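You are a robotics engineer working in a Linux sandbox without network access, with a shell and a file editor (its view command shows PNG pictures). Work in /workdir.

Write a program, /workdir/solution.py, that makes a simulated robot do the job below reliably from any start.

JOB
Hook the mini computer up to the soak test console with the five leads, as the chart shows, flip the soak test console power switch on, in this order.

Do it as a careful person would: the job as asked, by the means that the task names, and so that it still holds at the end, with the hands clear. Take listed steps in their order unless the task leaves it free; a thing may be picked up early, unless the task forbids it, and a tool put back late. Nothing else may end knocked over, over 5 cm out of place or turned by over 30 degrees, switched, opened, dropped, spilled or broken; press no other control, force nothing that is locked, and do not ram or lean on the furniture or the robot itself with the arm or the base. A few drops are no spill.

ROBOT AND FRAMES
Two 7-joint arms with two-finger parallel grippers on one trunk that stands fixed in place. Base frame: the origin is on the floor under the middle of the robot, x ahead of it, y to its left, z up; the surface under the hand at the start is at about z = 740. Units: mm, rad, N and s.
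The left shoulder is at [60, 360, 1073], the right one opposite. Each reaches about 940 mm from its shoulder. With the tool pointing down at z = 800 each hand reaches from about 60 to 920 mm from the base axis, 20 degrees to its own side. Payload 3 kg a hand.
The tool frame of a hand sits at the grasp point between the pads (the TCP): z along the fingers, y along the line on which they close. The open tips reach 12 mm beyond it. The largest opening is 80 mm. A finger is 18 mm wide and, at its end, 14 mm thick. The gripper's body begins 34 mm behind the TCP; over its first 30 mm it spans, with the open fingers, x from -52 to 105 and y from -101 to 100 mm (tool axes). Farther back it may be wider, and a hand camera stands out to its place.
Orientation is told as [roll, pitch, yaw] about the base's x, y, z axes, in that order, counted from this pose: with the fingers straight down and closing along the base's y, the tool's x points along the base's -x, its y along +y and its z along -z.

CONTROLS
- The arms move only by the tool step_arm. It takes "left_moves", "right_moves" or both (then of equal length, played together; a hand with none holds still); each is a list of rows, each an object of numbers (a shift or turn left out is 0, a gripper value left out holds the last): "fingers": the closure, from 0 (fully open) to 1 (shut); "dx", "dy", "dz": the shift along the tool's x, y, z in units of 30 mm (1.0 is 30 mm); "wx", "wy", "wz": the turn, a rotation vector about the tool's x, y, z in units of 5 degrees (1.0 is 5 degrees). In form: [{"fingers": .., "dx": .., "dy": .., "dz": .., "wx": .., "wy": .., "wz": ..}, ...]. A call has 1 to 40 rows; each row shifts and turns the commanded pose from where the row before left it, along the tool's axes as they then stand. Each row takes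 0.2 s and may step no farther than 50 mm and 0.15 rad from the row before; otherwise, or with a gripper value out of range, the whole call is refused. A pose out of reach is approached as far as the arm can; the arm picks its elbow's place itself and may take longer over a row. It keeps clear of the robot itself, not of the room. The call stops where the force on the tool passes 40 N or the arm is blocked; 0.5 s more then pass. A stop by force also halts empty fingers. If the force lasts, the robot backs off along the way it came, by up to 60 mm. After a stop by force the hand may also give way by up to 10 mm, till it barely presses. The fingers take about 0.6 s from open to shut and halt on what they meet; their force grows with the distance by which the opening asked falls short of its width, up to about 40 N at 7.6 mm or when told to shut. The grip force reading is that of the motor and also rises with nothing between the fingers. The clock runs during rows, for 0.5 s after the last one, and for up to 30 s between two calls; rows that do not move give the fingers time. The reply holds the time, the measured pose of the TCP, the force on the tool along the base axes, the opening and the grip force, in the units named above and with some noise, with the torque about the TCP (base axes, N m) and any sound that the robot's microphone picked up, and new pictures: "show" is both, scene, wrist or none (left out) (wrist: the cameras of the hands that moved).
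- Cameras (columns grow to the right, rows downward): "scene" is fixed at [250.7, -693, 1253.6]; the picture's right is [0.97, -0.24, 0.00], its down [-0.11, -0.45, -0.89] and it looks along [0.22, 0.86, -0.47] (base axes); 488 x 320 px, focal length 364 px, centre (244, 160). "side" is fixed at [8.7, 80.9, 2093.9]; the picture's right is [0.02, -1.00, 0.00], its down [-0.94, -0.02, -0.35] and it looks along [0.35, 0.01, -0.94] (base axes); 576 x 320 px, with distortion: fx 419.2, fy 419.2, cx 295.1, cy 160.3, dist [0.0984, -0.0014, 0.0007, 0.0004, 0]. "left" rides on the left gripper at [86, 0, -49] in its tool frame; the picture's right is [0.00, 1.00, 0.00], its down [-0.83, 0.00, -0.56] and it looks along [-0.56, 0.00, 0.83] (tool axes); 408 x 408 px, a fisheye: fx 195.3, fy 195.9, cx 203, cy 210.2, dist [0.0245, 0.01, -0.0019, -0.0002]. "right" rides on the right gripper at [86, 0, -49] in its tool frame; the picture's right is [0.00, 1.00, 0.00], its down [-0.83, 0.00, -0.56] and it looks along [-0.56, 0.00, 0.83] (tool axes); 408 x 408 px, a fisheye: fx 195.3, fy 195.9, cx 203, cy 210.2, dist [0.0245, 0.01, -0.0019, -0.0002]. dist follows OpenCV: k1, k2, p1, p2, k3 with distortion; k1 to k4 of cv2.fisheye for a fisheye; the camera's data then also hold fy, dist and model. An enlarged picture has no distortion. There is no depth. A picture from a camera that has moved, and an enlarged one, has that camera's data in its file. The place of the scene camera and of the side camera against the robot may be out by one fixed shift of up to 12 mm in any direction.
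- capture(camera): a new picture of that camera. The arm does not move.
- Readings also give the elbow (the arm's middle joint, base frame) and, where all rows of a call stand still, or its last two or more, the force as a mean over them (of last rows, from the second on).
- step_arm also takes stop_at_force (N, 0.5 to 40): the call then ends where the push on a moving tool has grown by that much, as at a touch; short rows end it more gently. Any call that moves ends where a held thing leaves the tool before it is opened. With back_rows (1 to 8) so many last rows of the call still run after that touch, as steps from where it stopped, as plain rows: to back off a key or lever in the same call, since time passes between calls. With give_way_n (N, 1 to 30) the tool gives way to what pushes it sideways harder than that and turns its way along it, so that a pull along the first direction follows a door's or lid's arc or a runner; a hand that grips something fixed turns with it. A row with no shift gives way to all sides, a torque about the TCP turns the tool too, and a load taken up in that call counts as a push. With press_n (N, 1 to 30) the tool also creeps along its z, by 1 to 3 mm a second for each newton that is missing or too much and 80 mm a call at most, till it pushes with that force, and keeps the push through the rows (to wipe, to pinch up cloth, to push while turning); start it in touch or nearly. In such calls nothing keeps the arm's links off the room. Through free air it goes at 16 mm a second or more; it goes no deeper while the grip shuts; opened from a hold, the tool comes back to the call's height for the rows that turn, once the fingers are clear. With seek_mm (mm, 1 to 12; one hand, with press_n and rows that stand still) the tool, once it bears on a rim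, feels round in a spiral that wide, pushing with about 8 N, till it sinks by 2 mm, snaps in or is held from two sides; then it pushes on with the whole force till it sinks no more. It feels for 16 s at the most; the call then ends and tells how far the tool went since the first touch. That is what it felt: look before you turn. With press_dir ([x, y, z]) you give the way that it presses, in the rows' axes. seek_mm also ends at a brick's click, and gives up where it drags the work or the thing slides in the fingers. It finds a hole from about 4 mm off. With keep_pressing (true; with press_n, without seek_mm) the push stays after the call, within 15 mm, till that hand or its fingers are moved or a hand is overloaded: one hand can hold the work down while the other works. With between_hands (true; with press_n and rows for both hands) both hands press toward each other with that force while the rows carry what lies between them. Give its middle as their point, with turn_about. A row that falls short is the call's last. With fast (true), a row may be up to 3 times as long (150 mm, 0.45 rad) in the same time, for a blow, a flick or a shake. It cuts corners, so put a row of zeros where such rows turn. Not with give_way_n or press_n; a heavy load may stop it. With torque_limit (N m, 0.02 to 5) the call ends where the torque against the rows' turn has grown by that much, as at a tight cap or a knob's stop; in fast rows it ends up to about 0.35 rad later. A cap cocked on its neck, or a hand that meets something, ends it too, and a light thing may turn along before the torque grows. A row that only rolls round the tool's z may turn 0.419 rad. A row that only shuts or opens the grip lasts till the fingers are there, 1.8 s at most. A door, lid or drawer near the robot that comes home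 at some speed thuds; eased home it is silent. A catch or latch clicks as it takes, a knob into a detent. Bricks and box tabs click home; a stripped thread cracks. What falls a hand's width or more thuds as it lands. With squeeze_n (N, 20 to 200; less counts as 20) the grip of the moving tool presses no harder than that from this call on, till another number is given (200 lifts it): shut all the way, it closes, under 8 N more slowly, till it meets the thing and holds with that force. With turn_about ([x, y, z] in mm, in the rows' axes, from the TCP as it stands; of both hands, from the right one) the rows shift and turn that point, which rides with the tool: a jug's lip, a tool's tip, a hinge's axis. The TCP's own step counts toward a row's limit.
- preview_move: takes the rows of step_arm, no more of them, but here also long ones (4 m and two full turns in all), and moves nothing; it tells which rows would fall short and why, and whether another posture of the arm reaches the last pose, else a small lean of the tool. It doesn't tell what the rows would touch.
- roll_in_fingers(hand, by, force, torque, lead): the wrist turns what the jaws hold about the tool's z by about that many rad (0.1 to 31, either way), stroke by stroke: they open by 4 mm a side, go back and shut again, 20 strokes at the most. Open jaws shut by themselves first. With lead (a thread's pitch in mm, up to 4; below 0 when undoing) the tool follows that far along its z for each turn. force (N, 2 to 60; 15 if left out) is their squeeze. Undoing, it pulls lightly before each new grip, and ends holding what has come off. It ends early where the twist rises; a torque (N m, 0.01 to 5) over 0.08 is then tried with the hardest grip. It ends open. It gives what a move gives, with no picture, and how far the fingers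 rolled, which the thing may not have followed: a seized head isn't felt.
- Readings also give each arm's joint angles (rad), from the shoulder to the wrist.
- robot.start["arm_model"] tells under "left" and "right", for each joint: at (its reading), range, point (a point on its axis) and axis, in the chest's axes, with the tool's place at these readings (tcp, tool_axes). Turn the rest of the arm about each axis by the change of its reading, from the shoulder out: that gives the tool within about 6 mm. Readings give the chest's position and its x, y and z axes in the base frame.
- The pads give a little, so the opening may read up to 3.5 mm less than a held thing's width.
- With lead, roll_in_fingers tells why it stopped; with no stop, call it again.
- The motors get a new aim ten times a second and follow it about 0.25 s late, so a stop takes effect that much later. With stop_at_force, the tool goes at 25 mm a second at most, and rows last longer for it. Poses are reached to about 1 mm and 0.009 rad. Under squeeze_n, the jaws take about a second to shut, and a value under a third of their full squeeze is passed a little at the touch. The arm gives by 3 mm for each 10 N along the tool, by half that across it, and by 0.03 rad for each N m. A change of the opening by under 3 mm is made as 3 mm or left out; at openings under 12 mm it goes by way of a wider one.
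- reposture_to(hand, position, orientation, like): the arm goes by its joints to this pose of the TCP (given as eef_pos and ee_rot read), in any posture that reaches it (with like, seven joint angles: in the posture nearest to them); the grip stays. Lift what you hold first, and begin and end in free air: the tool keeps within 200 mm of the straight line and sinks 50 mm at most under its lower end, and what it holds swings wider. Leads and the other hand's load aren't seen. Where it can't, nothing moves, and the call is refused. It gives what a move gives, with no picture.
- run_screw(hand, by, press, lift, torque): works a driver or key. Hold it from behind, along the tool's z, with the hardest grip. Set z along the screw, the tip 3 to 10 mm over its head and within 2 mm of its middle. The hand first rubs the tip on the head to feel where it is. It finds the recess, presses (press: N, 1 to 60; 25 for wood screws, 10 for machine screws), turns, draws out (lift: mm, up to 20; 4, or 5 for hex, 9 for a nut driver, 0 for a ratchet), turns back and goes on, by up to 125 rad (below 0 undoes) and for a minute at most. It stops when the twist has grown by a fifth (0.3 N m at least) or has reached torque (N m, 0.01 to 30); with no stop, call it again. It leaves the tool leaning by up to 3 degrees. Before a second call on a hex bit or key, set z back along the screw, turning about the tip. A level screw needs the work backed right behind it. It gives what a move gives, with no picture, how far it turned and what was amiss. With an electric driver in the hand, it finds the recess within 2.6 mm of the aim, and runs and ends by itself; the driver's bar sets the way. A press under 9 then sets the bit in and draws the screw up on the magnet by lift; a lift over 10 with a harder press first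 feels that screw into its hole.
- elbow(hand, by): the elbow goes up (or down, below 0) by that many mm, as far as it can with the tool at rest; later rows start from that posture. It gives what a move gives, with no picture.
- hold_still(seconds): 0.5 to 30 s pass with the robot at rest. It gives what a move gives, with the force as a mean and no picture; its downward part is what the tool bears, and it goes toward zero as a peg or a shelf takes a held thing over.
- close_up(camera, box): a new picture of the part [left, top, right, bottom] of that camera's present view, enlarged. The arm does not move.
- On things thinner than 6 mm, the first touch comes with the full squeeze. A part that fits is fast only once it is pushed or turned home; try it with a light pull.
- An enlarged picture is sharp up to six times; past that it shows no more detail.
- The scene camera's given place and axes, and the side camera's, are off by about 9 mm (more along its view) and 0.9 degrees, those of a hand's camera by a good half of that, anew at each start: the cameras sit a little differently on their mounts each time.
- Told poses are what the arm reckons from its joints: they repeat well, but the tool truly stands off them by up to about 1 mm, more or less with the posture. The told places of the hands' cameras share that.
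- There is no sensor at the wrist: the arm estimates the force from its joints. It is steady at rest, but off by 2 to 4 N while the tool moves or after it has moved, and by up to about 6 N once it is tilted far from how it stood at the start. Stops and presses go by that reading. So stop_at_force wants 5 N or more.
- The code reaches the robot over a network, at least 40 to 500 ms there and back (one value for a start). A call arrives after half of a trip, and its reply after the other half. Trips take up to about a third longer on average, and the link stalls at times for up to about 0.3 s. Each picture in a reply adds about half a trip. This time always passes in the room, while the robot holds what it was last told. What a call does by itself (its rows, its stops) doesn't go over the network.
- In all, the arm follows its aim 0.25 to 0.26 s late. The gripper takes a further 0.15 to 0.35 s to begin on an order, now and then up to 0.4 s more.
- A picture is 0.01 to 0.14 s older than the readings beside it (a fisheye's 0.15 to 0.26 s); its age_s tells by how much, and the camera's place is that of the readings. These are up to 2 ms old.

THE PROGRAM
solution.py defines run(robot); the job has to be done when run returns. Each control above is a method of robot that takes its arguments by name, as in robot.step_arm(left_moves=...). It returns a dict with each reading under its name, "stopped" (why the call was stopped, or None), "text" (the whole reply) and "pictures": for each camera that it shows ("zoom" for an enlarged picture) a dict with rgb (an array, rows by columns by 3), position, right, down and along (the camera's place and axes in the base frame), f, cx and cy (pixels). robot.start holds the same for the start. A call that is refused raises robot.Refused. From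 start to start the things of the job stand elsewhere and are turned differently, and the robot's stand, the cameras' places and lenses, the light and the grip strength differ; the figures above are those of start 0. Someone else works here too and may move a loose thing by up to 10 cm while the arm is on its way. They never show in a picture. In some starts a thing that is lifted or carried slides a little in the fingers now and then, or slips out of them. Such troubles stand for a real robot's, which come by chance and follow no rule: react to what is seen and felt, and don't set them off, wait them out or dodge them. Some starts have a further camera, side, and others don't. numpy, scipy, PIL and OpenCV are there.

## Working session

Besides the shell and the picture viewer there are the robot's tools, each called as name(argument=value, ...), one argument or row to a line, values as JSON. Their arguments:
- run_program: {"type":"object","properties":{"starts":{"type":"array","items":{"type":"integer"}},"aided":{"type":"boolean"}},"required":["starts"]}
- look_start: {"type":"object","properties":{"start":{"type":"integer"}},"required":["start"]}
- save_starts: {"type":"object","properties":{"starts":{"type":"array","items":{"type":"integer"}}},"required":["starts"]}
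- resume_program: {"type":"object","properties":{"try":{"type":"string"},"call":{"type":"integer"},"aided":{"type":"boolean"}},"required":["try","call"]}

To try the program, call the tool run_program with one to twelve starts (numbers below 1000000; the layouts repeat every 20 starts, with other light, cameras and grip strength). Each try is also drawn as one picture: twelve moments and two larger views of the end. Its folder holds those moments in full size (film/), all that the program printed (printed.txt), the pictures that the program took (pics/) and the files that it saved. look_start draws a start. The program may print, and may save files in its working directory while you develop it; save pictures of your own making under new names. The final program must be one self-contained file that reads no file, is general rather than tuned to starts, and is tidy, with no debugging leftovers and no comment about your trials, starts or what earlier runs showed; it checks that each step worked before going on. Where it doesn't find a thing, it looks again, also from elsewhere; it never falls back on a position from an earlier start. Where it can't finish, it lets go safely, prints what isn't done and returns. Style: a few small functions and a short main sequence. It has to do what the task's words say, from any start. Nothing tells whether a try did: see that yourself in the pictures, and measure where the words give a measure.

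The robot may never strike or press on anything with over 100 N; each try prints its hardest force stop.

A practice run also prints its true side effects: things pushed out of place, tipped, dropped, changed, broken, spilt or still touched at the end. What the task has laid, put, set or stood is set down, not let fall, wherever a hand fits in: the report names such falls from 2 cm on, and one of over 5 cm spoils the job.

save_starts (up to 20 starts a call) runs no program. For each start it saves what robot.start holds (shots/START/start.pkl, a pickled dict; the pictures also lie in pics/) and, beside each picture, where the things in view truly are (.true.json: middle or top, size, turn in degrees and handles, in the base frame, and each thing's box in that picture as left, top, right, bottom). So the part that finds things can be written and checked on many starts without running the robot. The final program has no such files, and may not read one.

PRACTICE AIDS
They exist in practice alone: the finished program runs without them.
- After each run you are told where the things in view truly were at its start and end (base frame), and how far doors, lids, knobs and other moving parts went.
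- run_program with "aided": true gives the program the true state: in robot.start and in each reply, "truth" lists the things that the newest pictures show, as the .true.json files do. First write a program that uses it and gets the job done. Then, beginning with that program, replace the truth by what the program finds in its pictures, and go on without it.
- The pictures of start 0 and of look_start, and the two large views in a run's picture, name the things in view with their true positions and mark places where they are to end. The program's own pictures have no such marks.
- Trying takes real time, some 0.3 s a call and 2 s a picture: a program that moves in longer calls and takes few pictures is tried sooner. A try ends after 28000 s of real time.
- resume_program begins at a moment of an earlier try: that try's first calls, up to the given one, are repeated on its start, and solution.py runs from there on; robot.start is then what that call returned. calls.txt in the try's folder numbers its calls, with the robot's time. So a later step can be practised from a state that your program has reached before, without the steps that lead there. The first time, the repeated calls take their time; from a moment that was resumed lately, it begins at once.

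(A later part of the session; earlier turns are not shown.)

```bash
cd /workdir; ls; wc -l src/*.py; ls runs | tail -20
```

```text
dev
pics
runs
shots
solution.py
src
start0
v
  158 src/1_head.py
  219 src/2_arm.py
  158 src/3_see.py
   84 src/4_leads.py
  163 src/5_bench.py
  129 src/6_plan.py
  206 src/7_steps.py
   21 src/9_main.py
 1138 total
012_start7
013_start14
013_start15
013_start16
013_start27
013_start33
014_start8
015_start8
016_start8
017_start8
018_start8
019_start8
020_start8
021_start8
022_start8
023_start8
024_start8
025_start13
025_start18
025_start4
```

```bash
cd /workdir; cat src/1_head.py src/2_arm.py
```

```text
"""Hook the mini computer up to the soak test console with five leads and switch the console on.

One hand works at a time. It looks the leads over, does one step and looks again: it rakes out a plug that
lies too close to a case, moves one that is in the way, or plugs in the next one.

Lengths are in mm, in the base frame. A pose of a thing is (x, y, z, heading); that of a plug is the middle of
its body's front. A stance of a hand is (x, y, z, heading, tilt): the hand's camera looks along the heading,
and a positive tilt leans the hand back toward that camera.
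"""
import pickle  # dev
from collections import Counter, namedtuple
from contextlib import suppress
from itertools import product

import cv2
import numpy as np
from scipy.spatial.transform import Rotation

TABLE = 740.0
SOCKET_HEIGHT = TABLE + 42
CAMERA = np.array([86.0, 0, -49])  # in the tool frame

Plug = namedtuple('Plug', 'width height body tip round')
Socket = namedtuple('Socket', 'along width height round')
Grip = namedtuple('Grip', 'back height tilt')  # behind the body's front; of the fingertips over its underside

FIRM = Grip(19.5, 1.5, 0.17)  # the tilt keeps the back of the hand off the case while the plug goes in
LIGHT = [Grip(back, 4.0, tilt) for tilt in (0, 0.17, -0.3, 0.33, -0.55) for back in (17, 12, 22, 7, 27)]  # over other cables

PLUGS = {
    'black': Plug(21, 11, 32, 9, False),
    'yellow': Plug(15, 13, 28, 13, False),
    'red': Plug(12, 12, 31, 9, True),
    'green': Plug(11, 11, 28, 14, True),
    'blue': Plug(17, 10, 30, 9, False),
}
# Red, green and blue of the leads, as shares of the table's.
HUES = {'yellow': (1.09, 0.93, 0.31), 'red': (0.87, 0.32, 0.31), 'green': (0.15, 0.6, 0.25), 'blue': (0.17, 0.28, 0.7)}
# The chart: each lead's socket on the computer and on the console.
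CHART = {
    'red': {'computer': '19 V', 'console': '19 V'},
    'black': {'computer': 'VIDEO', 'console': 'VIDEO'},
    'blue': {'computer': 'USB B', 'console': 'KEYS'},
    'yellow': {'computer': 'NET', 'console': 'TEST'},
    'green': {'computer': 'SOUND', 'console': 'SOUND'},
}
# The way that the loose plugs point on each side, and the order in which no cable hangs before a free socket.
SIDE = {'computer': 1, 'console': -1}
ORDER = {'computer': ('green', 'yellow', 'blue', 'black', 'red'), 'console': ('black', 'red', 'yellow', 'blue', 'green')}
# Sockets by their distance to the right of the first one.
SOCKETS = {
    'computer': {
        '19 V': Socket(0, 6.9, 6.9, True), 'VIDEO': Socket(34, 15.5, 6, False),
        'USB A': Socket(70, 13.7, 6, False), 'USB B': Socket(104, 13.7, 6, False),
        'NET': Socket(137, 13.4, 9.5, False), 'MIC': Socket(167, 4.9, 4.9, True),
        'SOUND': Socket(196, 4.9, 4.9, True)},
    'console': {
        'VIDEO': Socket(0, 15.5, 6, False), '19 V': Socket(36, 6.9, 6.9, True),
        'OFFICE': Socket(70, 13.4, 9.5, False), 'TEST': Socket(104, 13.4, 9.5, False),
        'KEYS': Socket(139, 13.7, 6, False), 'SOUND': Socket(173, 4.9, 4.9, True)},
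}
# Lowest and highest corner of each case, from its first socket: inward, to the left, up.
CASES = {'computer': ([0, -220, -42], [160, 24, 32]), 'console': ([0, -265, -42], [150, 28, 51])}
SWITCH = np.array([33.0, -207, 63])  # top of the rocker, from the console's first socket


class Trouble(Exception):
    """A step did not work."""


class NoWay(Trouble):
    """A step cannot be done that way; nothing has been touched."""


def log(*words):  # dev
    with open('log.txt', 'a') as f, np.printoptions(precision=2, suppress=True, linewidth=200):  # dev
        print(*[round(float(w), 2) if isinstance(w, float) else w for w in words], file=f)  # dev


# ---------------------------------------------------------------- geometry

def place(pose, points):
    """Base coordinates of points given in the frame of a pose, or of each of many poses."""
    pose = np.asarray(pose, float)[..., None, :]
    x, y, z = np.atleast_2d(points).T
    cos, sin = np.cos(pose[..., 3]), np.sin(pose[..., 3])
    out = pose[..., :3] + np.stack([cos * x - sin * y, sin * x + cos * y, z + 0 * cos], -1)
    return out if np.ndim(points) > 1 else out[..., 0, :]


def local(pose, points):
    """Coordinates of points in the frame of a pose."""
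    return (np.asarray(points) - pose[:3]) @ Rotation.from_euler('z', pose[3]).as_matrix()


def shifted(pose, ahead=0.0, left=0.0, up=0.0):
    """A pose or stance moved along its own level axes."""
    return np.r_[place(pose, [ahead, left, up]), pose[3:]]


def tool_axes(stance):
    return Rotation.from_euler('yz', [-stance[4], stance[3]]).as_matrix() * [-1, 1, -1]


def route(stances, step=80.0, turn=0.5):
    """The stances after the first, with more between them so that no step is long."""
    out = []
    for a, b in zip(stances, stances[1:]):
        count = max(np.linalg.norm((b - a)[:3]) / step, np.linalg.norm((b - a)[3:]) / turn, 1)
        out += list(np.linspace(a, b, int(np.ceil(count)) + 1)[1:])
    return out


def lattice(*axes):
    return np.stack(np.meshgrid(*axes, indexing='ij'), -1).reshape(-1, len(axes))


def brick(low, high):
    """Points some 10 mm apart on the edges of a cuboid."""
    points = lattice(*[np.linspace(a, b, int((b - a) / 10) + 2) for a, b in zip(low, high)])
    return points[((points == low) | (points == high)).sum(1) > 1]


HAND_BODY = np.vstack([brick([-21, -101, -60], [21, 101, -34]), brick([-31, -103, -100], [31, 103, -60]),
                       brick([-52, -18, -85], [-28, 18, -47]), brick([31, -6, -100], [72, 6, -72]),
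                       brick([72, -16, -85], [102, 16, -43])])


def hand_points(stance, opening):
    """Points on the edges of a hand and its fingers."""
    finger = brick([-9, opening / 2, -34], [9, opening / 2 + 14, 12])
    return stance[:3] + np.vstack([HAND_BODY, finger, finger * [1, -1, 1]]) @ tool_axes(stance).T


def holding(colour, pose, grip):
    """Stance of a hand that holds a plug."""
    rise = grip.height - PLUGS[colour].height / 2 + 12 * np.cos(grip.tilt) + 9 * abs(np.sin(grip.tilt))
    return np.r_[shifted(pose, -grip.back, 0, rise), grip.tilt]


def poking(point, heading, tilt):
    """Stance of a hand whose shut fingers have their lowest edge at a point."""
    stance = np.r_[point, heading, tilt]
    stance[:3] -= tool_axes(stance) @ [9 * np.sign(tilt), 0, 12]
    return stance


def clearance(points, obstacles):
    """Least distance of points (along the last axis but one) from cuboids (pose, low, high)."""
    least = np.inf
    for pose, low, high in obstacles:
        inside = local(pose, points)
        beyond = np.maximum(low - inside, inside - high)
        distance = np.linalg.norm(np.maximum(beyond, 0), axis=-1) + np.minimum(beyond.max(-1), 0)
        least = np.minimum(least, distance.min(-1))
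    return least


# ---------------------------------------------------------------- moving an arm

class Arm:
    """One arm with its gripper and camera."""

    def __init__(self, robot, side):
        self.robot, self.side, self.reply = robot, side, robot.start
        self.sign = 1 if side == 'left' else -1
        self.model = {k: np.array(v) for k, v in robot.start['arm_model'][side].items()}
        self.chest = np.array(robot.start['chest position'])
        self.lens = robot.start['pictures'][side]
        self.eye = np.zeros(6)  # how the camera truly sits off its told place: shift and turn, in its own axes
        self.stance = self.measured()
        self.sounds, self.shut, self.settled = [], False, False
        self.other = None
        self.parking = np.array([370, 660 * self.sign, 1105, 0.77 * self.sign, 0])

    def read(self, name):
        return np.array(self.reply[f'{self.side}_{name}'])

    def call(self, control, **arguments):
        try:
            self.reply = control(**arguments)
        except self.robot.Refused as refusal:
            raise Trouble(f'the {self.side} arm refused a move: {refusal}') from refusal
        self.settled = False
        self.sounds += [line for line in self.reply['text'].splitlines() if line.startswith('heard')]
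        log('   ', self.side[0], ('repo' if 'like' in arguments else 'hold' if 'seconds' in arguments else 'step'), self.reply['time'], self.read('eef_pos'), self.read('ee_rot'), 'F', self.read('contact_force'), 'w', self.read('grip_width'), 'q', self.read('joint angles'), (self.reply['stopped'] or '')[:110], [l for l in self.reply['text'].splitlines() if l.startswith('heard')] or '')  # dev
        return self.reply['stopped']

    def forward(self, joints):
        """For each row of joint angles: the tool's place and axes, and the joints' points and axes."""
        turn, shift, points, axes = np.tile(np.eye(3), (len(joints), 1, 1)), self.chest, [], []
        for axis, point, angle in zip(self.model['axis'], self.model['point'], (joints - self.model['at']).T):
            points.append(turn @ point + shift)
            axes.append(turn @ axis)
            turn = turn @ Rotation.from_rotvec(angle[:, None] * axis).as_matrix()
            shift = points[-1] - turn @ point
        tool = turn @ self.model['tool_axes'].T
        return turn @ self.model['tcp'] + shift, tool, np.stack(points, 1), np.stack(axes, 1)

    def solve(self, joints, stance, rounds=12):
        """Postures near the given ones that reach a stance, and their slack (rad; below 0: not reached)."""
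        low, high = self.model['range'].T
        for left in range(rounds, 0, -1):
            tcp, tool, points, axes = self.forward(joints)
            twist = Rotation.from_matrix(tool_axes(stance) @ tool.transpose(0, 2, 1)).as_rotvec()
            error = np.c_[(stance[:3] - tcp) / 300, twist]
            columns = np.concatenate([np.cross(axes, tcp[:, None] - points) / 300, axes], 2)
            jacobian = columns.transpose(0, 2, 1)
            away = 0.5 * (left > 4) * (np.exp(4 * (low - joints)) - np.exp(4 * (joints - high)))
            rest = error[..., None] - jacobian @ away[..., None]
            change = away + (columns @ np.linalg.solve(jacobian @ columns + 1e-3 * np.eye(6), rest))[..., 0]
            joints = np.clip(joints + change / np.maximum(1, 2.5 * abs(change).max(1, keepdims=True)), low, high)
        return joints, np.where(abs(error).max(1) < 3e-3, self.slack(joints), -1)

    def slack(self, joints):
        """How far postures keep from the joints' limits, the elbow from the table and the arm from itself."""
        tcp, tool, points, axes = self.forward(joints)
        low, high = self.model['range'].T
        shoulder = points[:, :1] + np.linspace(-60, 60, 3)[:, None] * axes[:, 1:2]
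        forearm = points[:, 5:6] - 85 * axes[:, 5:6] + self.sign * np.linspace(0, 120, 4)[:, None] * axes[:, 4:5]
        fold = np.linalg.norm(shoulder[:, :, None] - forearm[:, None], axis=-1).min((1, 2))
        flange = np.linalg.norm((tcp - 150 * tool[:, :, 2] - points[:, 0])[:, :2], axis=1)
        across = np.linalg.norm((self.bones(tcp, tool, points) - points[:, :1] * [1, -1, 1])[..., :2], axis=2).min(1)
        return np.min([*(joints - low).T, *(high - joints).T, (points[:, 3, 2] - TABLE - 250) / 300,
                       (fold - 130) / 150, (flange - 185) / 100, (across - 200) / 200], axis=0)

    def follow(self, joints, stances):
        """The postures along some stances from each given one, and the least slack on the way."""
        path, least = [joints], np.inf
        for stance in stances:
            joints, slack = self.solve(joints, stance)
            least = np.minimum(least, np.where(abs(joints - path[-1]).max(1) < 1.0, slack, -1))
            path.append(joints)
        return np.stack(path[1:], 1), least

    def reposture(self, position, axes, joints):
        stopped = self.call(self.robot.reposture_to, hand=self.side, position=position.tolist(), like=joints.tolist(),
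                            orientation=Rotation.from_matrix(axes * [-1, 1, -1]).as_euler('xyz').tolist())
        self.stance = self.measured()
        if stopped:
            raise Trouble(f'the {self.side} arm was stopped: {stopped}')

    def measured(self):
        return np.r_[self.read('eef_pos'), self.read('ee_rot')[2], -self.read('ee_rot')[1]]

    def travel(self, *stances):
        """Go through stances on straight lines, keeping the joints off their limits."""
        for stance in route([self.stance, *stances]):
            path, slack = self.follow(self.read('joint angles')[None], [stance])
            if slack[0] < -0.1:
                raise Trouble(f'the {self.side} arm cannot go this way from its posture')
            self.reposture(stance[:3], tool_axes(stance), path[0, 0])
            self.stance = stance

    def postures(self, stance, *later):
        """Postures for a stance that also serve for later ones: roomy and near ones first, with their slack."""
        now = self.read('joint angles')
        seeds = np.random.default_rng(0).uniform(*self.model['range'].T, (90, 7))
        seeds[:20] = now + 0.2 * (seeds[:20] - now)
        joints, slack = self.solve(seeds, stance, 40)
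        if later:
            slack = np.minimum(slack, self.follow(joints, route([stance, *later]))[1])
        order = np.argsort(0.03 * np.linalg.norm(joints - now, axis=1) - np.minimum(slack, 0.3))
        order = order[slack[order] > 0.02]
        return joints[order], slack[order]

    @staticmethod
    def bones(tcp, tool, points):
        """For each posture, points along the arm from the shoulder to the hand."""
        knots = [points[:, 1], points[:, 3], points[:, 5], tcp - 220 * tool[:, :, 2], tcp - 60 * tool[:, :, 2]]
        return np.concatenate([np.linspace(a, b, 4, axis=1) for a, b in zip(knots, knots[1:])], 1)

    def room(self, joints, obstacles):
        """For each posture, how far the hand and the wrist keep from the obstacles and from the other arm."""
        tcp, tool, points, _ = self.forward(joints)
        hand = tcp[:, None] + np.vstack([HAND_BODY[::2], [[0, 54, 12], [0, -54, 12]]]) @ tool.transpose(0, 2, 1)
        other = self.bones(*self.other.forward(self.other.read('joint angles')[None])[:3])[0]
        apart = np.linalg.norm(self.bones(tcp, tool, points)[:, :, None] - other, axis=-1).min((1, 2))
        return np.min([clearance(hand, obstacles), clearance(points[:, 3:], obstacles) - 100, apart - 170], axis=0)

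    def ways(self, obstacles, goals, chance):
        """Clear ways by the joints to one of the goal postures, the direct ones first: the postures to pass."""
        now = self.read('joint angles')
        for attempt in range(200 * bool(len(goals))):
            goal, detour = goals[attempt % len(goals)], attempt >= len(goals)
            via = (now + goal) / 2 + detour * chance.normal(0, 0.2 + attempt / 400, 7)
            count = int(max(abs(via - now).max(), abs(goal - via).max()) / 0.7) + 1
            path = np.vstack([np.linspace(now, via, 6 * count, endpoint=False), np.linspace(via, goal, 6 * count + 1)])
            room, slack = self.room(path, obstacles), self.slack(path)
            ramp = np.arange(len(path)) - 3.0
            needed = np.minimum(np.minimum(room[0] + ramp, room[-1] + ramp[::-1]), 25)
            if (room > needed).all() and slack.min() > min(slack[0] - 0.01, 0):
                log('  way', 'attempt', attempt, 'dist', np.linalg.norm(goal - now), 'slack', slack[-1], 'room', room.min())  # dev
                return path[6::6] if count > 1 or detour else path[-1:]
        raise Trouble(f'the {self.side} arm finds no clear way')

    def swing(self, obstacles, stance, goals):
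        """Go to a stance by the joints, into one of the goal postures."""
        goals, chance = goals[:8], np.random.default_rng(0)
        log('  swing', self.side, stance, len(goals))  # dev
        for left in (3, 2, 1, 0):
            way = self.ways(obstacles, goals, chance)
            try:
                for tcp, tool, joints in zip(*self.forward(way[:-1])[:2], way) if len(way) > 1 else ():
                    self.reposture(tcp, tool, joints)
                self.reposture(stance[:3], tool_axes(stance), way[-1])
                self.stance = stance.copy()
                return
            except Trouble as t:
                log('  REFUSED', t)  # dev
                if not left:
                    raise
                goals = np.roll(goals, -2, axis=0)

    def park(self, obstacles):
        """Go out of the way, with the elbow up."""
        if np.linalg.norm(self.stance - self.parking) > 5:
            upright = np.array([[self.parking[3], -0.36, 0, 2.36, 0, 1.14, 0]])
            self.swing(obstacles, self.parking, self.solve(upright, self.parking)[0])

    def slide(self, stance, step=20.0, rest=0, **options):
        """A short straight move in rows of the given length; tells why it stopped, if it did."""
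        steps = [self.stance] + route([self.stance, stance], step, 0.1)
        rows = []
        for a, b in zip(steps, steps[1:]):
            shift = (b - a)[:3] @ tool_axes(a) / 30
            turn = Rotation.from_matrix(tool_axes(a).T @ tool_axes(b)).as_rotvec(degrees=True) / 5
            rows.append(dict(zip(('dx', 'dy', 'dz', 'wx', 'wy', 'wz'), np.r_[shift, turn].tolist())))
        stopped = self.call(self.robot.step_arm, **{f'{self.side}_moves': rows + [{}] * rest}, **options)
        way = stance - self.stance
        done = (self.read('eef_pos') - self.stance[:3]) @ way[:3] / max(way[:3] @ way[:3], 1e-6) if stopped else 1
        self.stance = self.stance + done * way
        return stopped

    def seek(self):
        """Feel round for a hole that lies level ahead, and press into it."""
        ahead = [np.cos(self.stance[3]), np.sin(self.stance[3]), 0] @ tool_axes(self.stance)
        self.call(self.robot.step_arm, **{f'{self.side}_moves': [{}] * 3}, press_n=25, seek_mm=5, press_dir=ahead.tolist())
        log('  SEEK', local(self.stance[:4], self.read('eef_pos')), self.reply['text'][:300])  # dev
        self.stance = self.measured()

    def heard(self, sound):
        return any(sound in line for line in self.sounds)

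    def grip(self, opening):
        """Set the opening, and tell the width that the fingers came to."""
        self.call(self.robot.step_arm, **{f'{self.side}_moves': [{'fingers': float(1 - opening / 80)}]})
        self.shut = opening == 0
        return float(self.read('grip_width'))

    def look(self, points=None, tag='pic'):
        """A picture from the hand's camera: whole, or enlarged to the part that shows the points."""
        if not self.settled:
            self.call(self.robot.hold_still, seconds=0.5)
        self.settled = True
        if points is None:
            reply = self.robot.capture(camera=self.side)
            return keep(View(reply['pictures'][self.side], self.eye), self, reply, tag)  # dev
            return View(reply['pictures'][self.side], self.eye)
        turn = tool_axes(self.stance) @ Rotation.from_euler('y', -0.594).as_matrix()
        whole = dict(self.lens, position=self.stance[:3] + tool_axes(self.stance) @ CAMERA,
                     right=turn[:, 1], down=-turn[:, 0], along=turn[:, 2])
        pixels = View(whole, self.eye).pixels(points)
        last = len(self.lens['rgb'])
        half = np.clip(np.ptp(pixels, axis=0).max() / 2, last / 12, last / 3.6)
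        middle = np.clip((pixels.min(0) + pixels.max(0)) / 2, half, last - half)
        reply = self.robot.close_up(camera=self.side, box=[int(v) for v in np.r_[middle - half, middle + half]])
        return keep(View(reply['pictures']['zoom'], self.eye), self, reply, tag)  # dev
        return View(reply['pictures']['zoom'], self.eye)


def keep(view, arm, reply, tag, count=[0]):  # dev
    count[0] += 1  # dev
    view.truth = reply.get('truth')  # dev
    pickle.dump(dict(view.picture, eye=arm.eye, stance=arm.stance, truth=view.truth, width=arm.read('grip_width'), pos=arm.read('eef_pos'), rot=arm.read('ee_rot')), open(f'{count[0]:03d}_{arm.side}_{tag}.pkl', 'wb'))  # dev
    log('  pic', count[0], tag)  # dev
    return view  # dev
```

```bash
cd /workdir; cat src/7_steps.py src/9_main.py
```

```text
# ---------------------------------------------------------------- steps

def look_closely(bench, colour):
    """Pose of a loose plug, from a close view by the hand above it."""
    rough = bench.loose[colour]
    view = bench.arm.look(place(rough, lattice([-60, 25], [-40, 40], [0])), 'hover_' + colour)
    pose, score = Sight(view, bench.boxes()).plugs(colour, (rough, (-35, -18), (5, 18)))[0]
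    log('  hover', colour, local(rough, pose[:3]), pose[3] - rough[3], score, 'truly', truly(view, colour, pose))  # dev
    pose[3] = rough[3] + (pose[3] - rough[3] + np.pi) % (2 * np.pi) - np.pi
    if score < 0.3 or abs(pose[3] - rough[3]) > 0.6:
        raise Trouble(f'the {colour} plug is not where it was seen')
    return pose


def lower(arm, stance, most):
    """Come down gently to a stance; something may stop the hand so far above it at most."""
    arm.slide(stance, step=2.5, stop_at_force=6)
    if arm.stance[2] - stance[2] > most:
        raise Trouble('the hand came down on something')


def take(bench, colour, grip, later):
    """Take a loose plug, with an arm that can go on through later stances; tell the grip that it got."""
    width, stance = PLUGS[colour].width, holding(colour, bench.loose[colour], grip)
    arm = bench.enlist(shifted(stance, up=62), stance, *later)
    pose = look_closely(bench, colour)
    arm.grip(width + 7)
    stance = holding(colour, pose, grip)
    arm.travel(shifted(stance, up=17))
    lower(arm, stance, 5.5 - grip.height)
    grip = grip._replace(height=grip.height + arm.stance[2] - stance[2])
    held = arm.grip(0)
    log('  held', colour, grip, held - width)  # dev
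    if not -4 < held - width < 1.5:
        raise Trouble(f'the fingers did not shut on the {colour} plug alone')
    return grip


def still_held(arm, colour):
    if arm.read('grip_width') < PLUGS[colour].width - 5:
        raise Trouble(f'the {colour} plug slipped out of the fingers')


def let_go(arm):
    """Set down what the hand may hold, and rise."""
    if 2 < arm.read('grip_width') < 26 and arm.shut:
        arm.slide(np.r_[arm.stance[:2], min(TABLE + 12, arm.stance[2]), arm.stance[3:]], step=4, stop_at_force=6)
        arm.grip(arm.read('grip_width') + 8)
    if arm.stance[2] < TABLE + 85:
        arm.slide(np.r_[arm.stance[:2], TABLE + 90, arm.stance[3:]])


def move(bench, case, colour, attempt, most_covered=1):
    """Draw a plug to a better place."""
    options, places = grips(bench, colour), spots(bench, case, colour)[:60]
    places = places[covered(bench, colour, places, FIRM.back) <= most_covered] if len(places) else places
    for spot, grip in product(places[::12], options[attempt % 2:] + options[:attempt % 2]):
        start, end = (holding(colour, pose, grip) for pose in (bench.loose[colour], spot))
        if not bench.fits(colour, spot[None], grip)[0]:
            continue
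        way = carry(bench, case, shifted(start, up=22), shifted(end, up=22))
        with suppress(NoWay):
            grip = take(bench, colour, grip, [*way, end])
            log('  to', local(bench.cases[case], spot[:3]), spot[3], grip)  # dev
            arm = bench.arm
            arm.travel(shifted(arm.stance, up=22), *way)
            still_held(arm, colour)
            arm.slide(holding(colour, spot, grip), step=4, stop_at_force=6)
            arm.grip(PLUGS[colour].width + 7)
            return let_go(arm)
    raise NoWay(f'there is no place for the {colour} plug')


def stage(bench, case, colour, attempt):
    """Draw a plug to where the table is bare round it."""
    move(bench, case, colour, attempt, 0.015)


def rake(bench, case, colour, attempt):
    """Draw a plug away from the cases with shut fingers."""
    options = rakes(bench, case, colour)
    for stance, length, to_table in options[2 * attempt % max(len(options), 1):][:30]:
        lookout, out = shifted(stance, -10 if length > 0 else 80, 0, 75), -np.sign(length)
        with suppress(NoWay):
            arm = bench.enlist(lookout, shifted(stance, up=60), stance, shifted(stance, -length))
            log('  rake', local(bench.cases[case], stance[:3]), stance[3:], length, to_table, bench.room([stance], 0))  # dev
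            stance[:2] += (look_closely(bench, colour) - bench.loose[colour])[:2]
            arm.grip(0)
            arm.travel(shifted(stance, 9 * out, 0, 60), shifted(stance, 9 * out, 0, 17))
            if arm.slide(shifted(stance, up=15), step=1.2, stop_at_force=5):
                arm.slide(shifted(arm.stance, out))
            lower(arm, np.r_[arm.stance[:2], stance[2] - 3 * to_table, stance[3:]], 3.5)
            arm.slide(shifted(arm.stance, up=0.6))
            arm.slide(shifted(arm.stance, -length), step=5, stop_at_force=15)
            arm.slide(shifted(arm.stance, -5 * out, 0, 14))
            return let_go(arm)
    raise NoWay(f'the fingers cannot get behind the {colour} plug')


def push(arm, length, force):
    """Push straight ahead, slowly, till the push is so hard; tell whether a plug has snapped in."""
    arm.slide(shifted(arm.stance, length), step=1.1, stop_at_force=force)
    log('  pushed', force, local(arm.aim[:4], arm.read('eef_pos')), arm.read('contact_force'), arm.sounds)  # dev
    return arm.heard('snap')


def push_home(arm):
    """Push a plug into the socket before it, feeling for the hole if it does not go in; tell whether it did."""
    arm.sounds.clear()
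    if push(arm, 42, 20):
        return True
    arm.slide(shifted(arm.stance, -2))
    arm.seek()
    return arm.heard('snap') or push(arm, 20, 36)


def plug_in(bench, case, colour, attempt):
    """Take a plug and push it into its socket."""
    plug, socket = PLUGS[colour], bench.socket(colour, case)
    if not bench.fits(colour, bench.loose[colour][None], FIRM)[0]:
        raise NoWay(f'there is no room for a firm grip on the {colour} plug')
    home = holding(colour, socket, FIRM)
    start = np.r_[holding(colour, bench.loose[colour], FIRM)[:2], home[2], bench.loose[colour][3], FIRM.tilt]
    way = carry(bench, case, start, shifted(home, -plug.tip - 32))
    grip = take(bench, colour, FIRM, [start, *way, home, shifted(home, up=40)])
    arm = bench.arm
    arm.travel(np.r_[arm.stance[:2], home[2], arm.stance[3:]], *way)
    still_held(arm, colour)
    view = arm.look(arm.stance[:3] + lattice([-65, 15], [-22, 22], [0, 12]) @ tool_axes(arm.stance).T, 'held_' + colour)
    seen, score = fit_panel(view, bench.cases[case], [SOCKETS[case][CHART[colour][case]]], 7)
    aside = local(bench.cases[case], seen[:3])[1]
    log('  socket', local(bench.cases[case], seen[:3]), score, 'in hand', truly(view, colour, shifted(arm.stance[:4], grip.back, 0, SOCKET_HEIGHT - holding(colour, socket, grip)[2])))  # dev
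    if score < 0.3:
        raise Trouble(f'the socket for the {colour} plug is not seen')
    arm.aim = holding(colour, socket, grip)  # dev
    socket = shifted(socket, 0, *{('blue', 'computer'): (0, -3), ('red', 'console'): (2.5, 2.5)}.get((colour, case), (0, 0))) if not attempt else socket  # dev INJECT
    arm.slide(shifted(holding(colour, socket, grip), -plug.tip - 4, aside), step=5, stop_at_force=10)
    if not push_home(arm):
        arm.slide(shifted(arm.stance, -50), step=5)
        raise Trouble(f'the {colour} plug did not go into the {case}')
    bench.seated.add((colour, case))
    arm.slide(shifted(arm.stance, 0.15 * min(arm.read('contact_force')[0], 0)))
    arm.grip(arm.read('grip_width') + 5)
    arm.slide(shifted(arm.stance, up=30), step=5)
    arm.travel(shifted(arm.stance, -15, 0, 35))


def advance(bench, case, tried):
    """Do the most urgent step that there is a way for."""
    for step, colour in choices(bench, case, tried):
        log('STEP', step.__name__, colour, case, tried[step, colour], bench.arm.reply['time'])  # dev
        tried[step, colour] += 1
        with suppress(NoWay):
            return step(bench, case, colour, tried[step, colour] - 1)
    raise Trouble(f'no way is found to plug the {bench.waiting(case)[0]} lead into the {case}')


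def hook_up(bench, case):
    """Plug all five leads into a case; tell whether there was anything to do."""
    tried = Counter()
    for _ in range(60):
        try:
            survey(bench, case)
            if not bench.waiting(case):
                return bool(tried)
            advance(bench, case, tried)
            bench.shunned = None
        except Trouble as trouble:
            log('TROUBLE', trouble)  # dev
            bench.setbacks += 1
            if bench.setbacks > PATIENCE:
                raise
            let_go(bench.arm)
            bench.shunned = bench.arm
    raise Trouble(f'the leads would not all go into the {case}')


PATIENCE = 6


def switch_on(bench):
    """Press the far half of the rocker till it clicks over, and see that it has."""
    pose, before = bench.cases['console'], None
    top = place(pose, SWITCH)
    above = poking(top + [0, 0, 60], pose[3], 0.25)
    arm = bench.enlist(above, poking(top, pose[3], 0.25))
    for force in (12, 24, 38, None):
        arm.grip(80)
        view = arm.look(top + lattice([-35, 35], [-35, 35], [0]), 'switch')
        red = np.nan_to_num(redness(plan_of(view, top[2], top[:2] - 30, top[:2] + 30, 3)[0])) > 0.5
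        rocker, score = spot_console(view)
        log('SWITCH', local(pose, rocker[:3]), score, red.sum(), arm.sounds)  # dev
        if before and (red.sum() < 0.9 * before or arm.heard('click') and red.sum() < 0.96 * before):
            return
        if score < 0.3 or not force:
            break
        before = before or red.sum()
        stance = poking(place(np.r_[rocker[:3], pose[3]], SWITCH + [7, 0, 0]), pose[3], 0.25)
        arm.grip(0)
        arm.travel(shifted(stance, up=8))
        arm.sounds.clear()
        arm.slide(shifted(stance, up=-16), step=1, stop_at_force=force)
        arm.travel(shifted(arm.stance, up=20), above)
    raise Trouble('the rocker did not go over')


def run(robot):
    bench = Bench(robot)
    try:
        for arm, case in zip(bench.arms, ORDER):
            calibrate(bench, arm, case)
        find_panel(bench, 'console')
        hook_up(bench, 'computer')
        while hook_up(bench, 'console') and hook_up(bench, 'computer'):
            pass
        switch_on(bench)
    except Trouble as trouble:
        missing = [f'the {colour} lead is not in the {case}' for case in ORDER for colour in bench.waiting(case)]
        print(f'Stopped, as {trouble}. Not done:', ', '.join(missing + ['the console is not switched on']))
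    except Exception:  # dev
        import traceback  # dev
        log('TROUBLE CRASH', traceback.format_exc())  # dev
        print('CRASH')  # dev
    for leave in let_go, lambda arm: arm.park(bench.obstacles()):
        with suppress(Trouble):
            leave(bench.arm)
    log('END', bench.arm.reply['time'])  # dev
```

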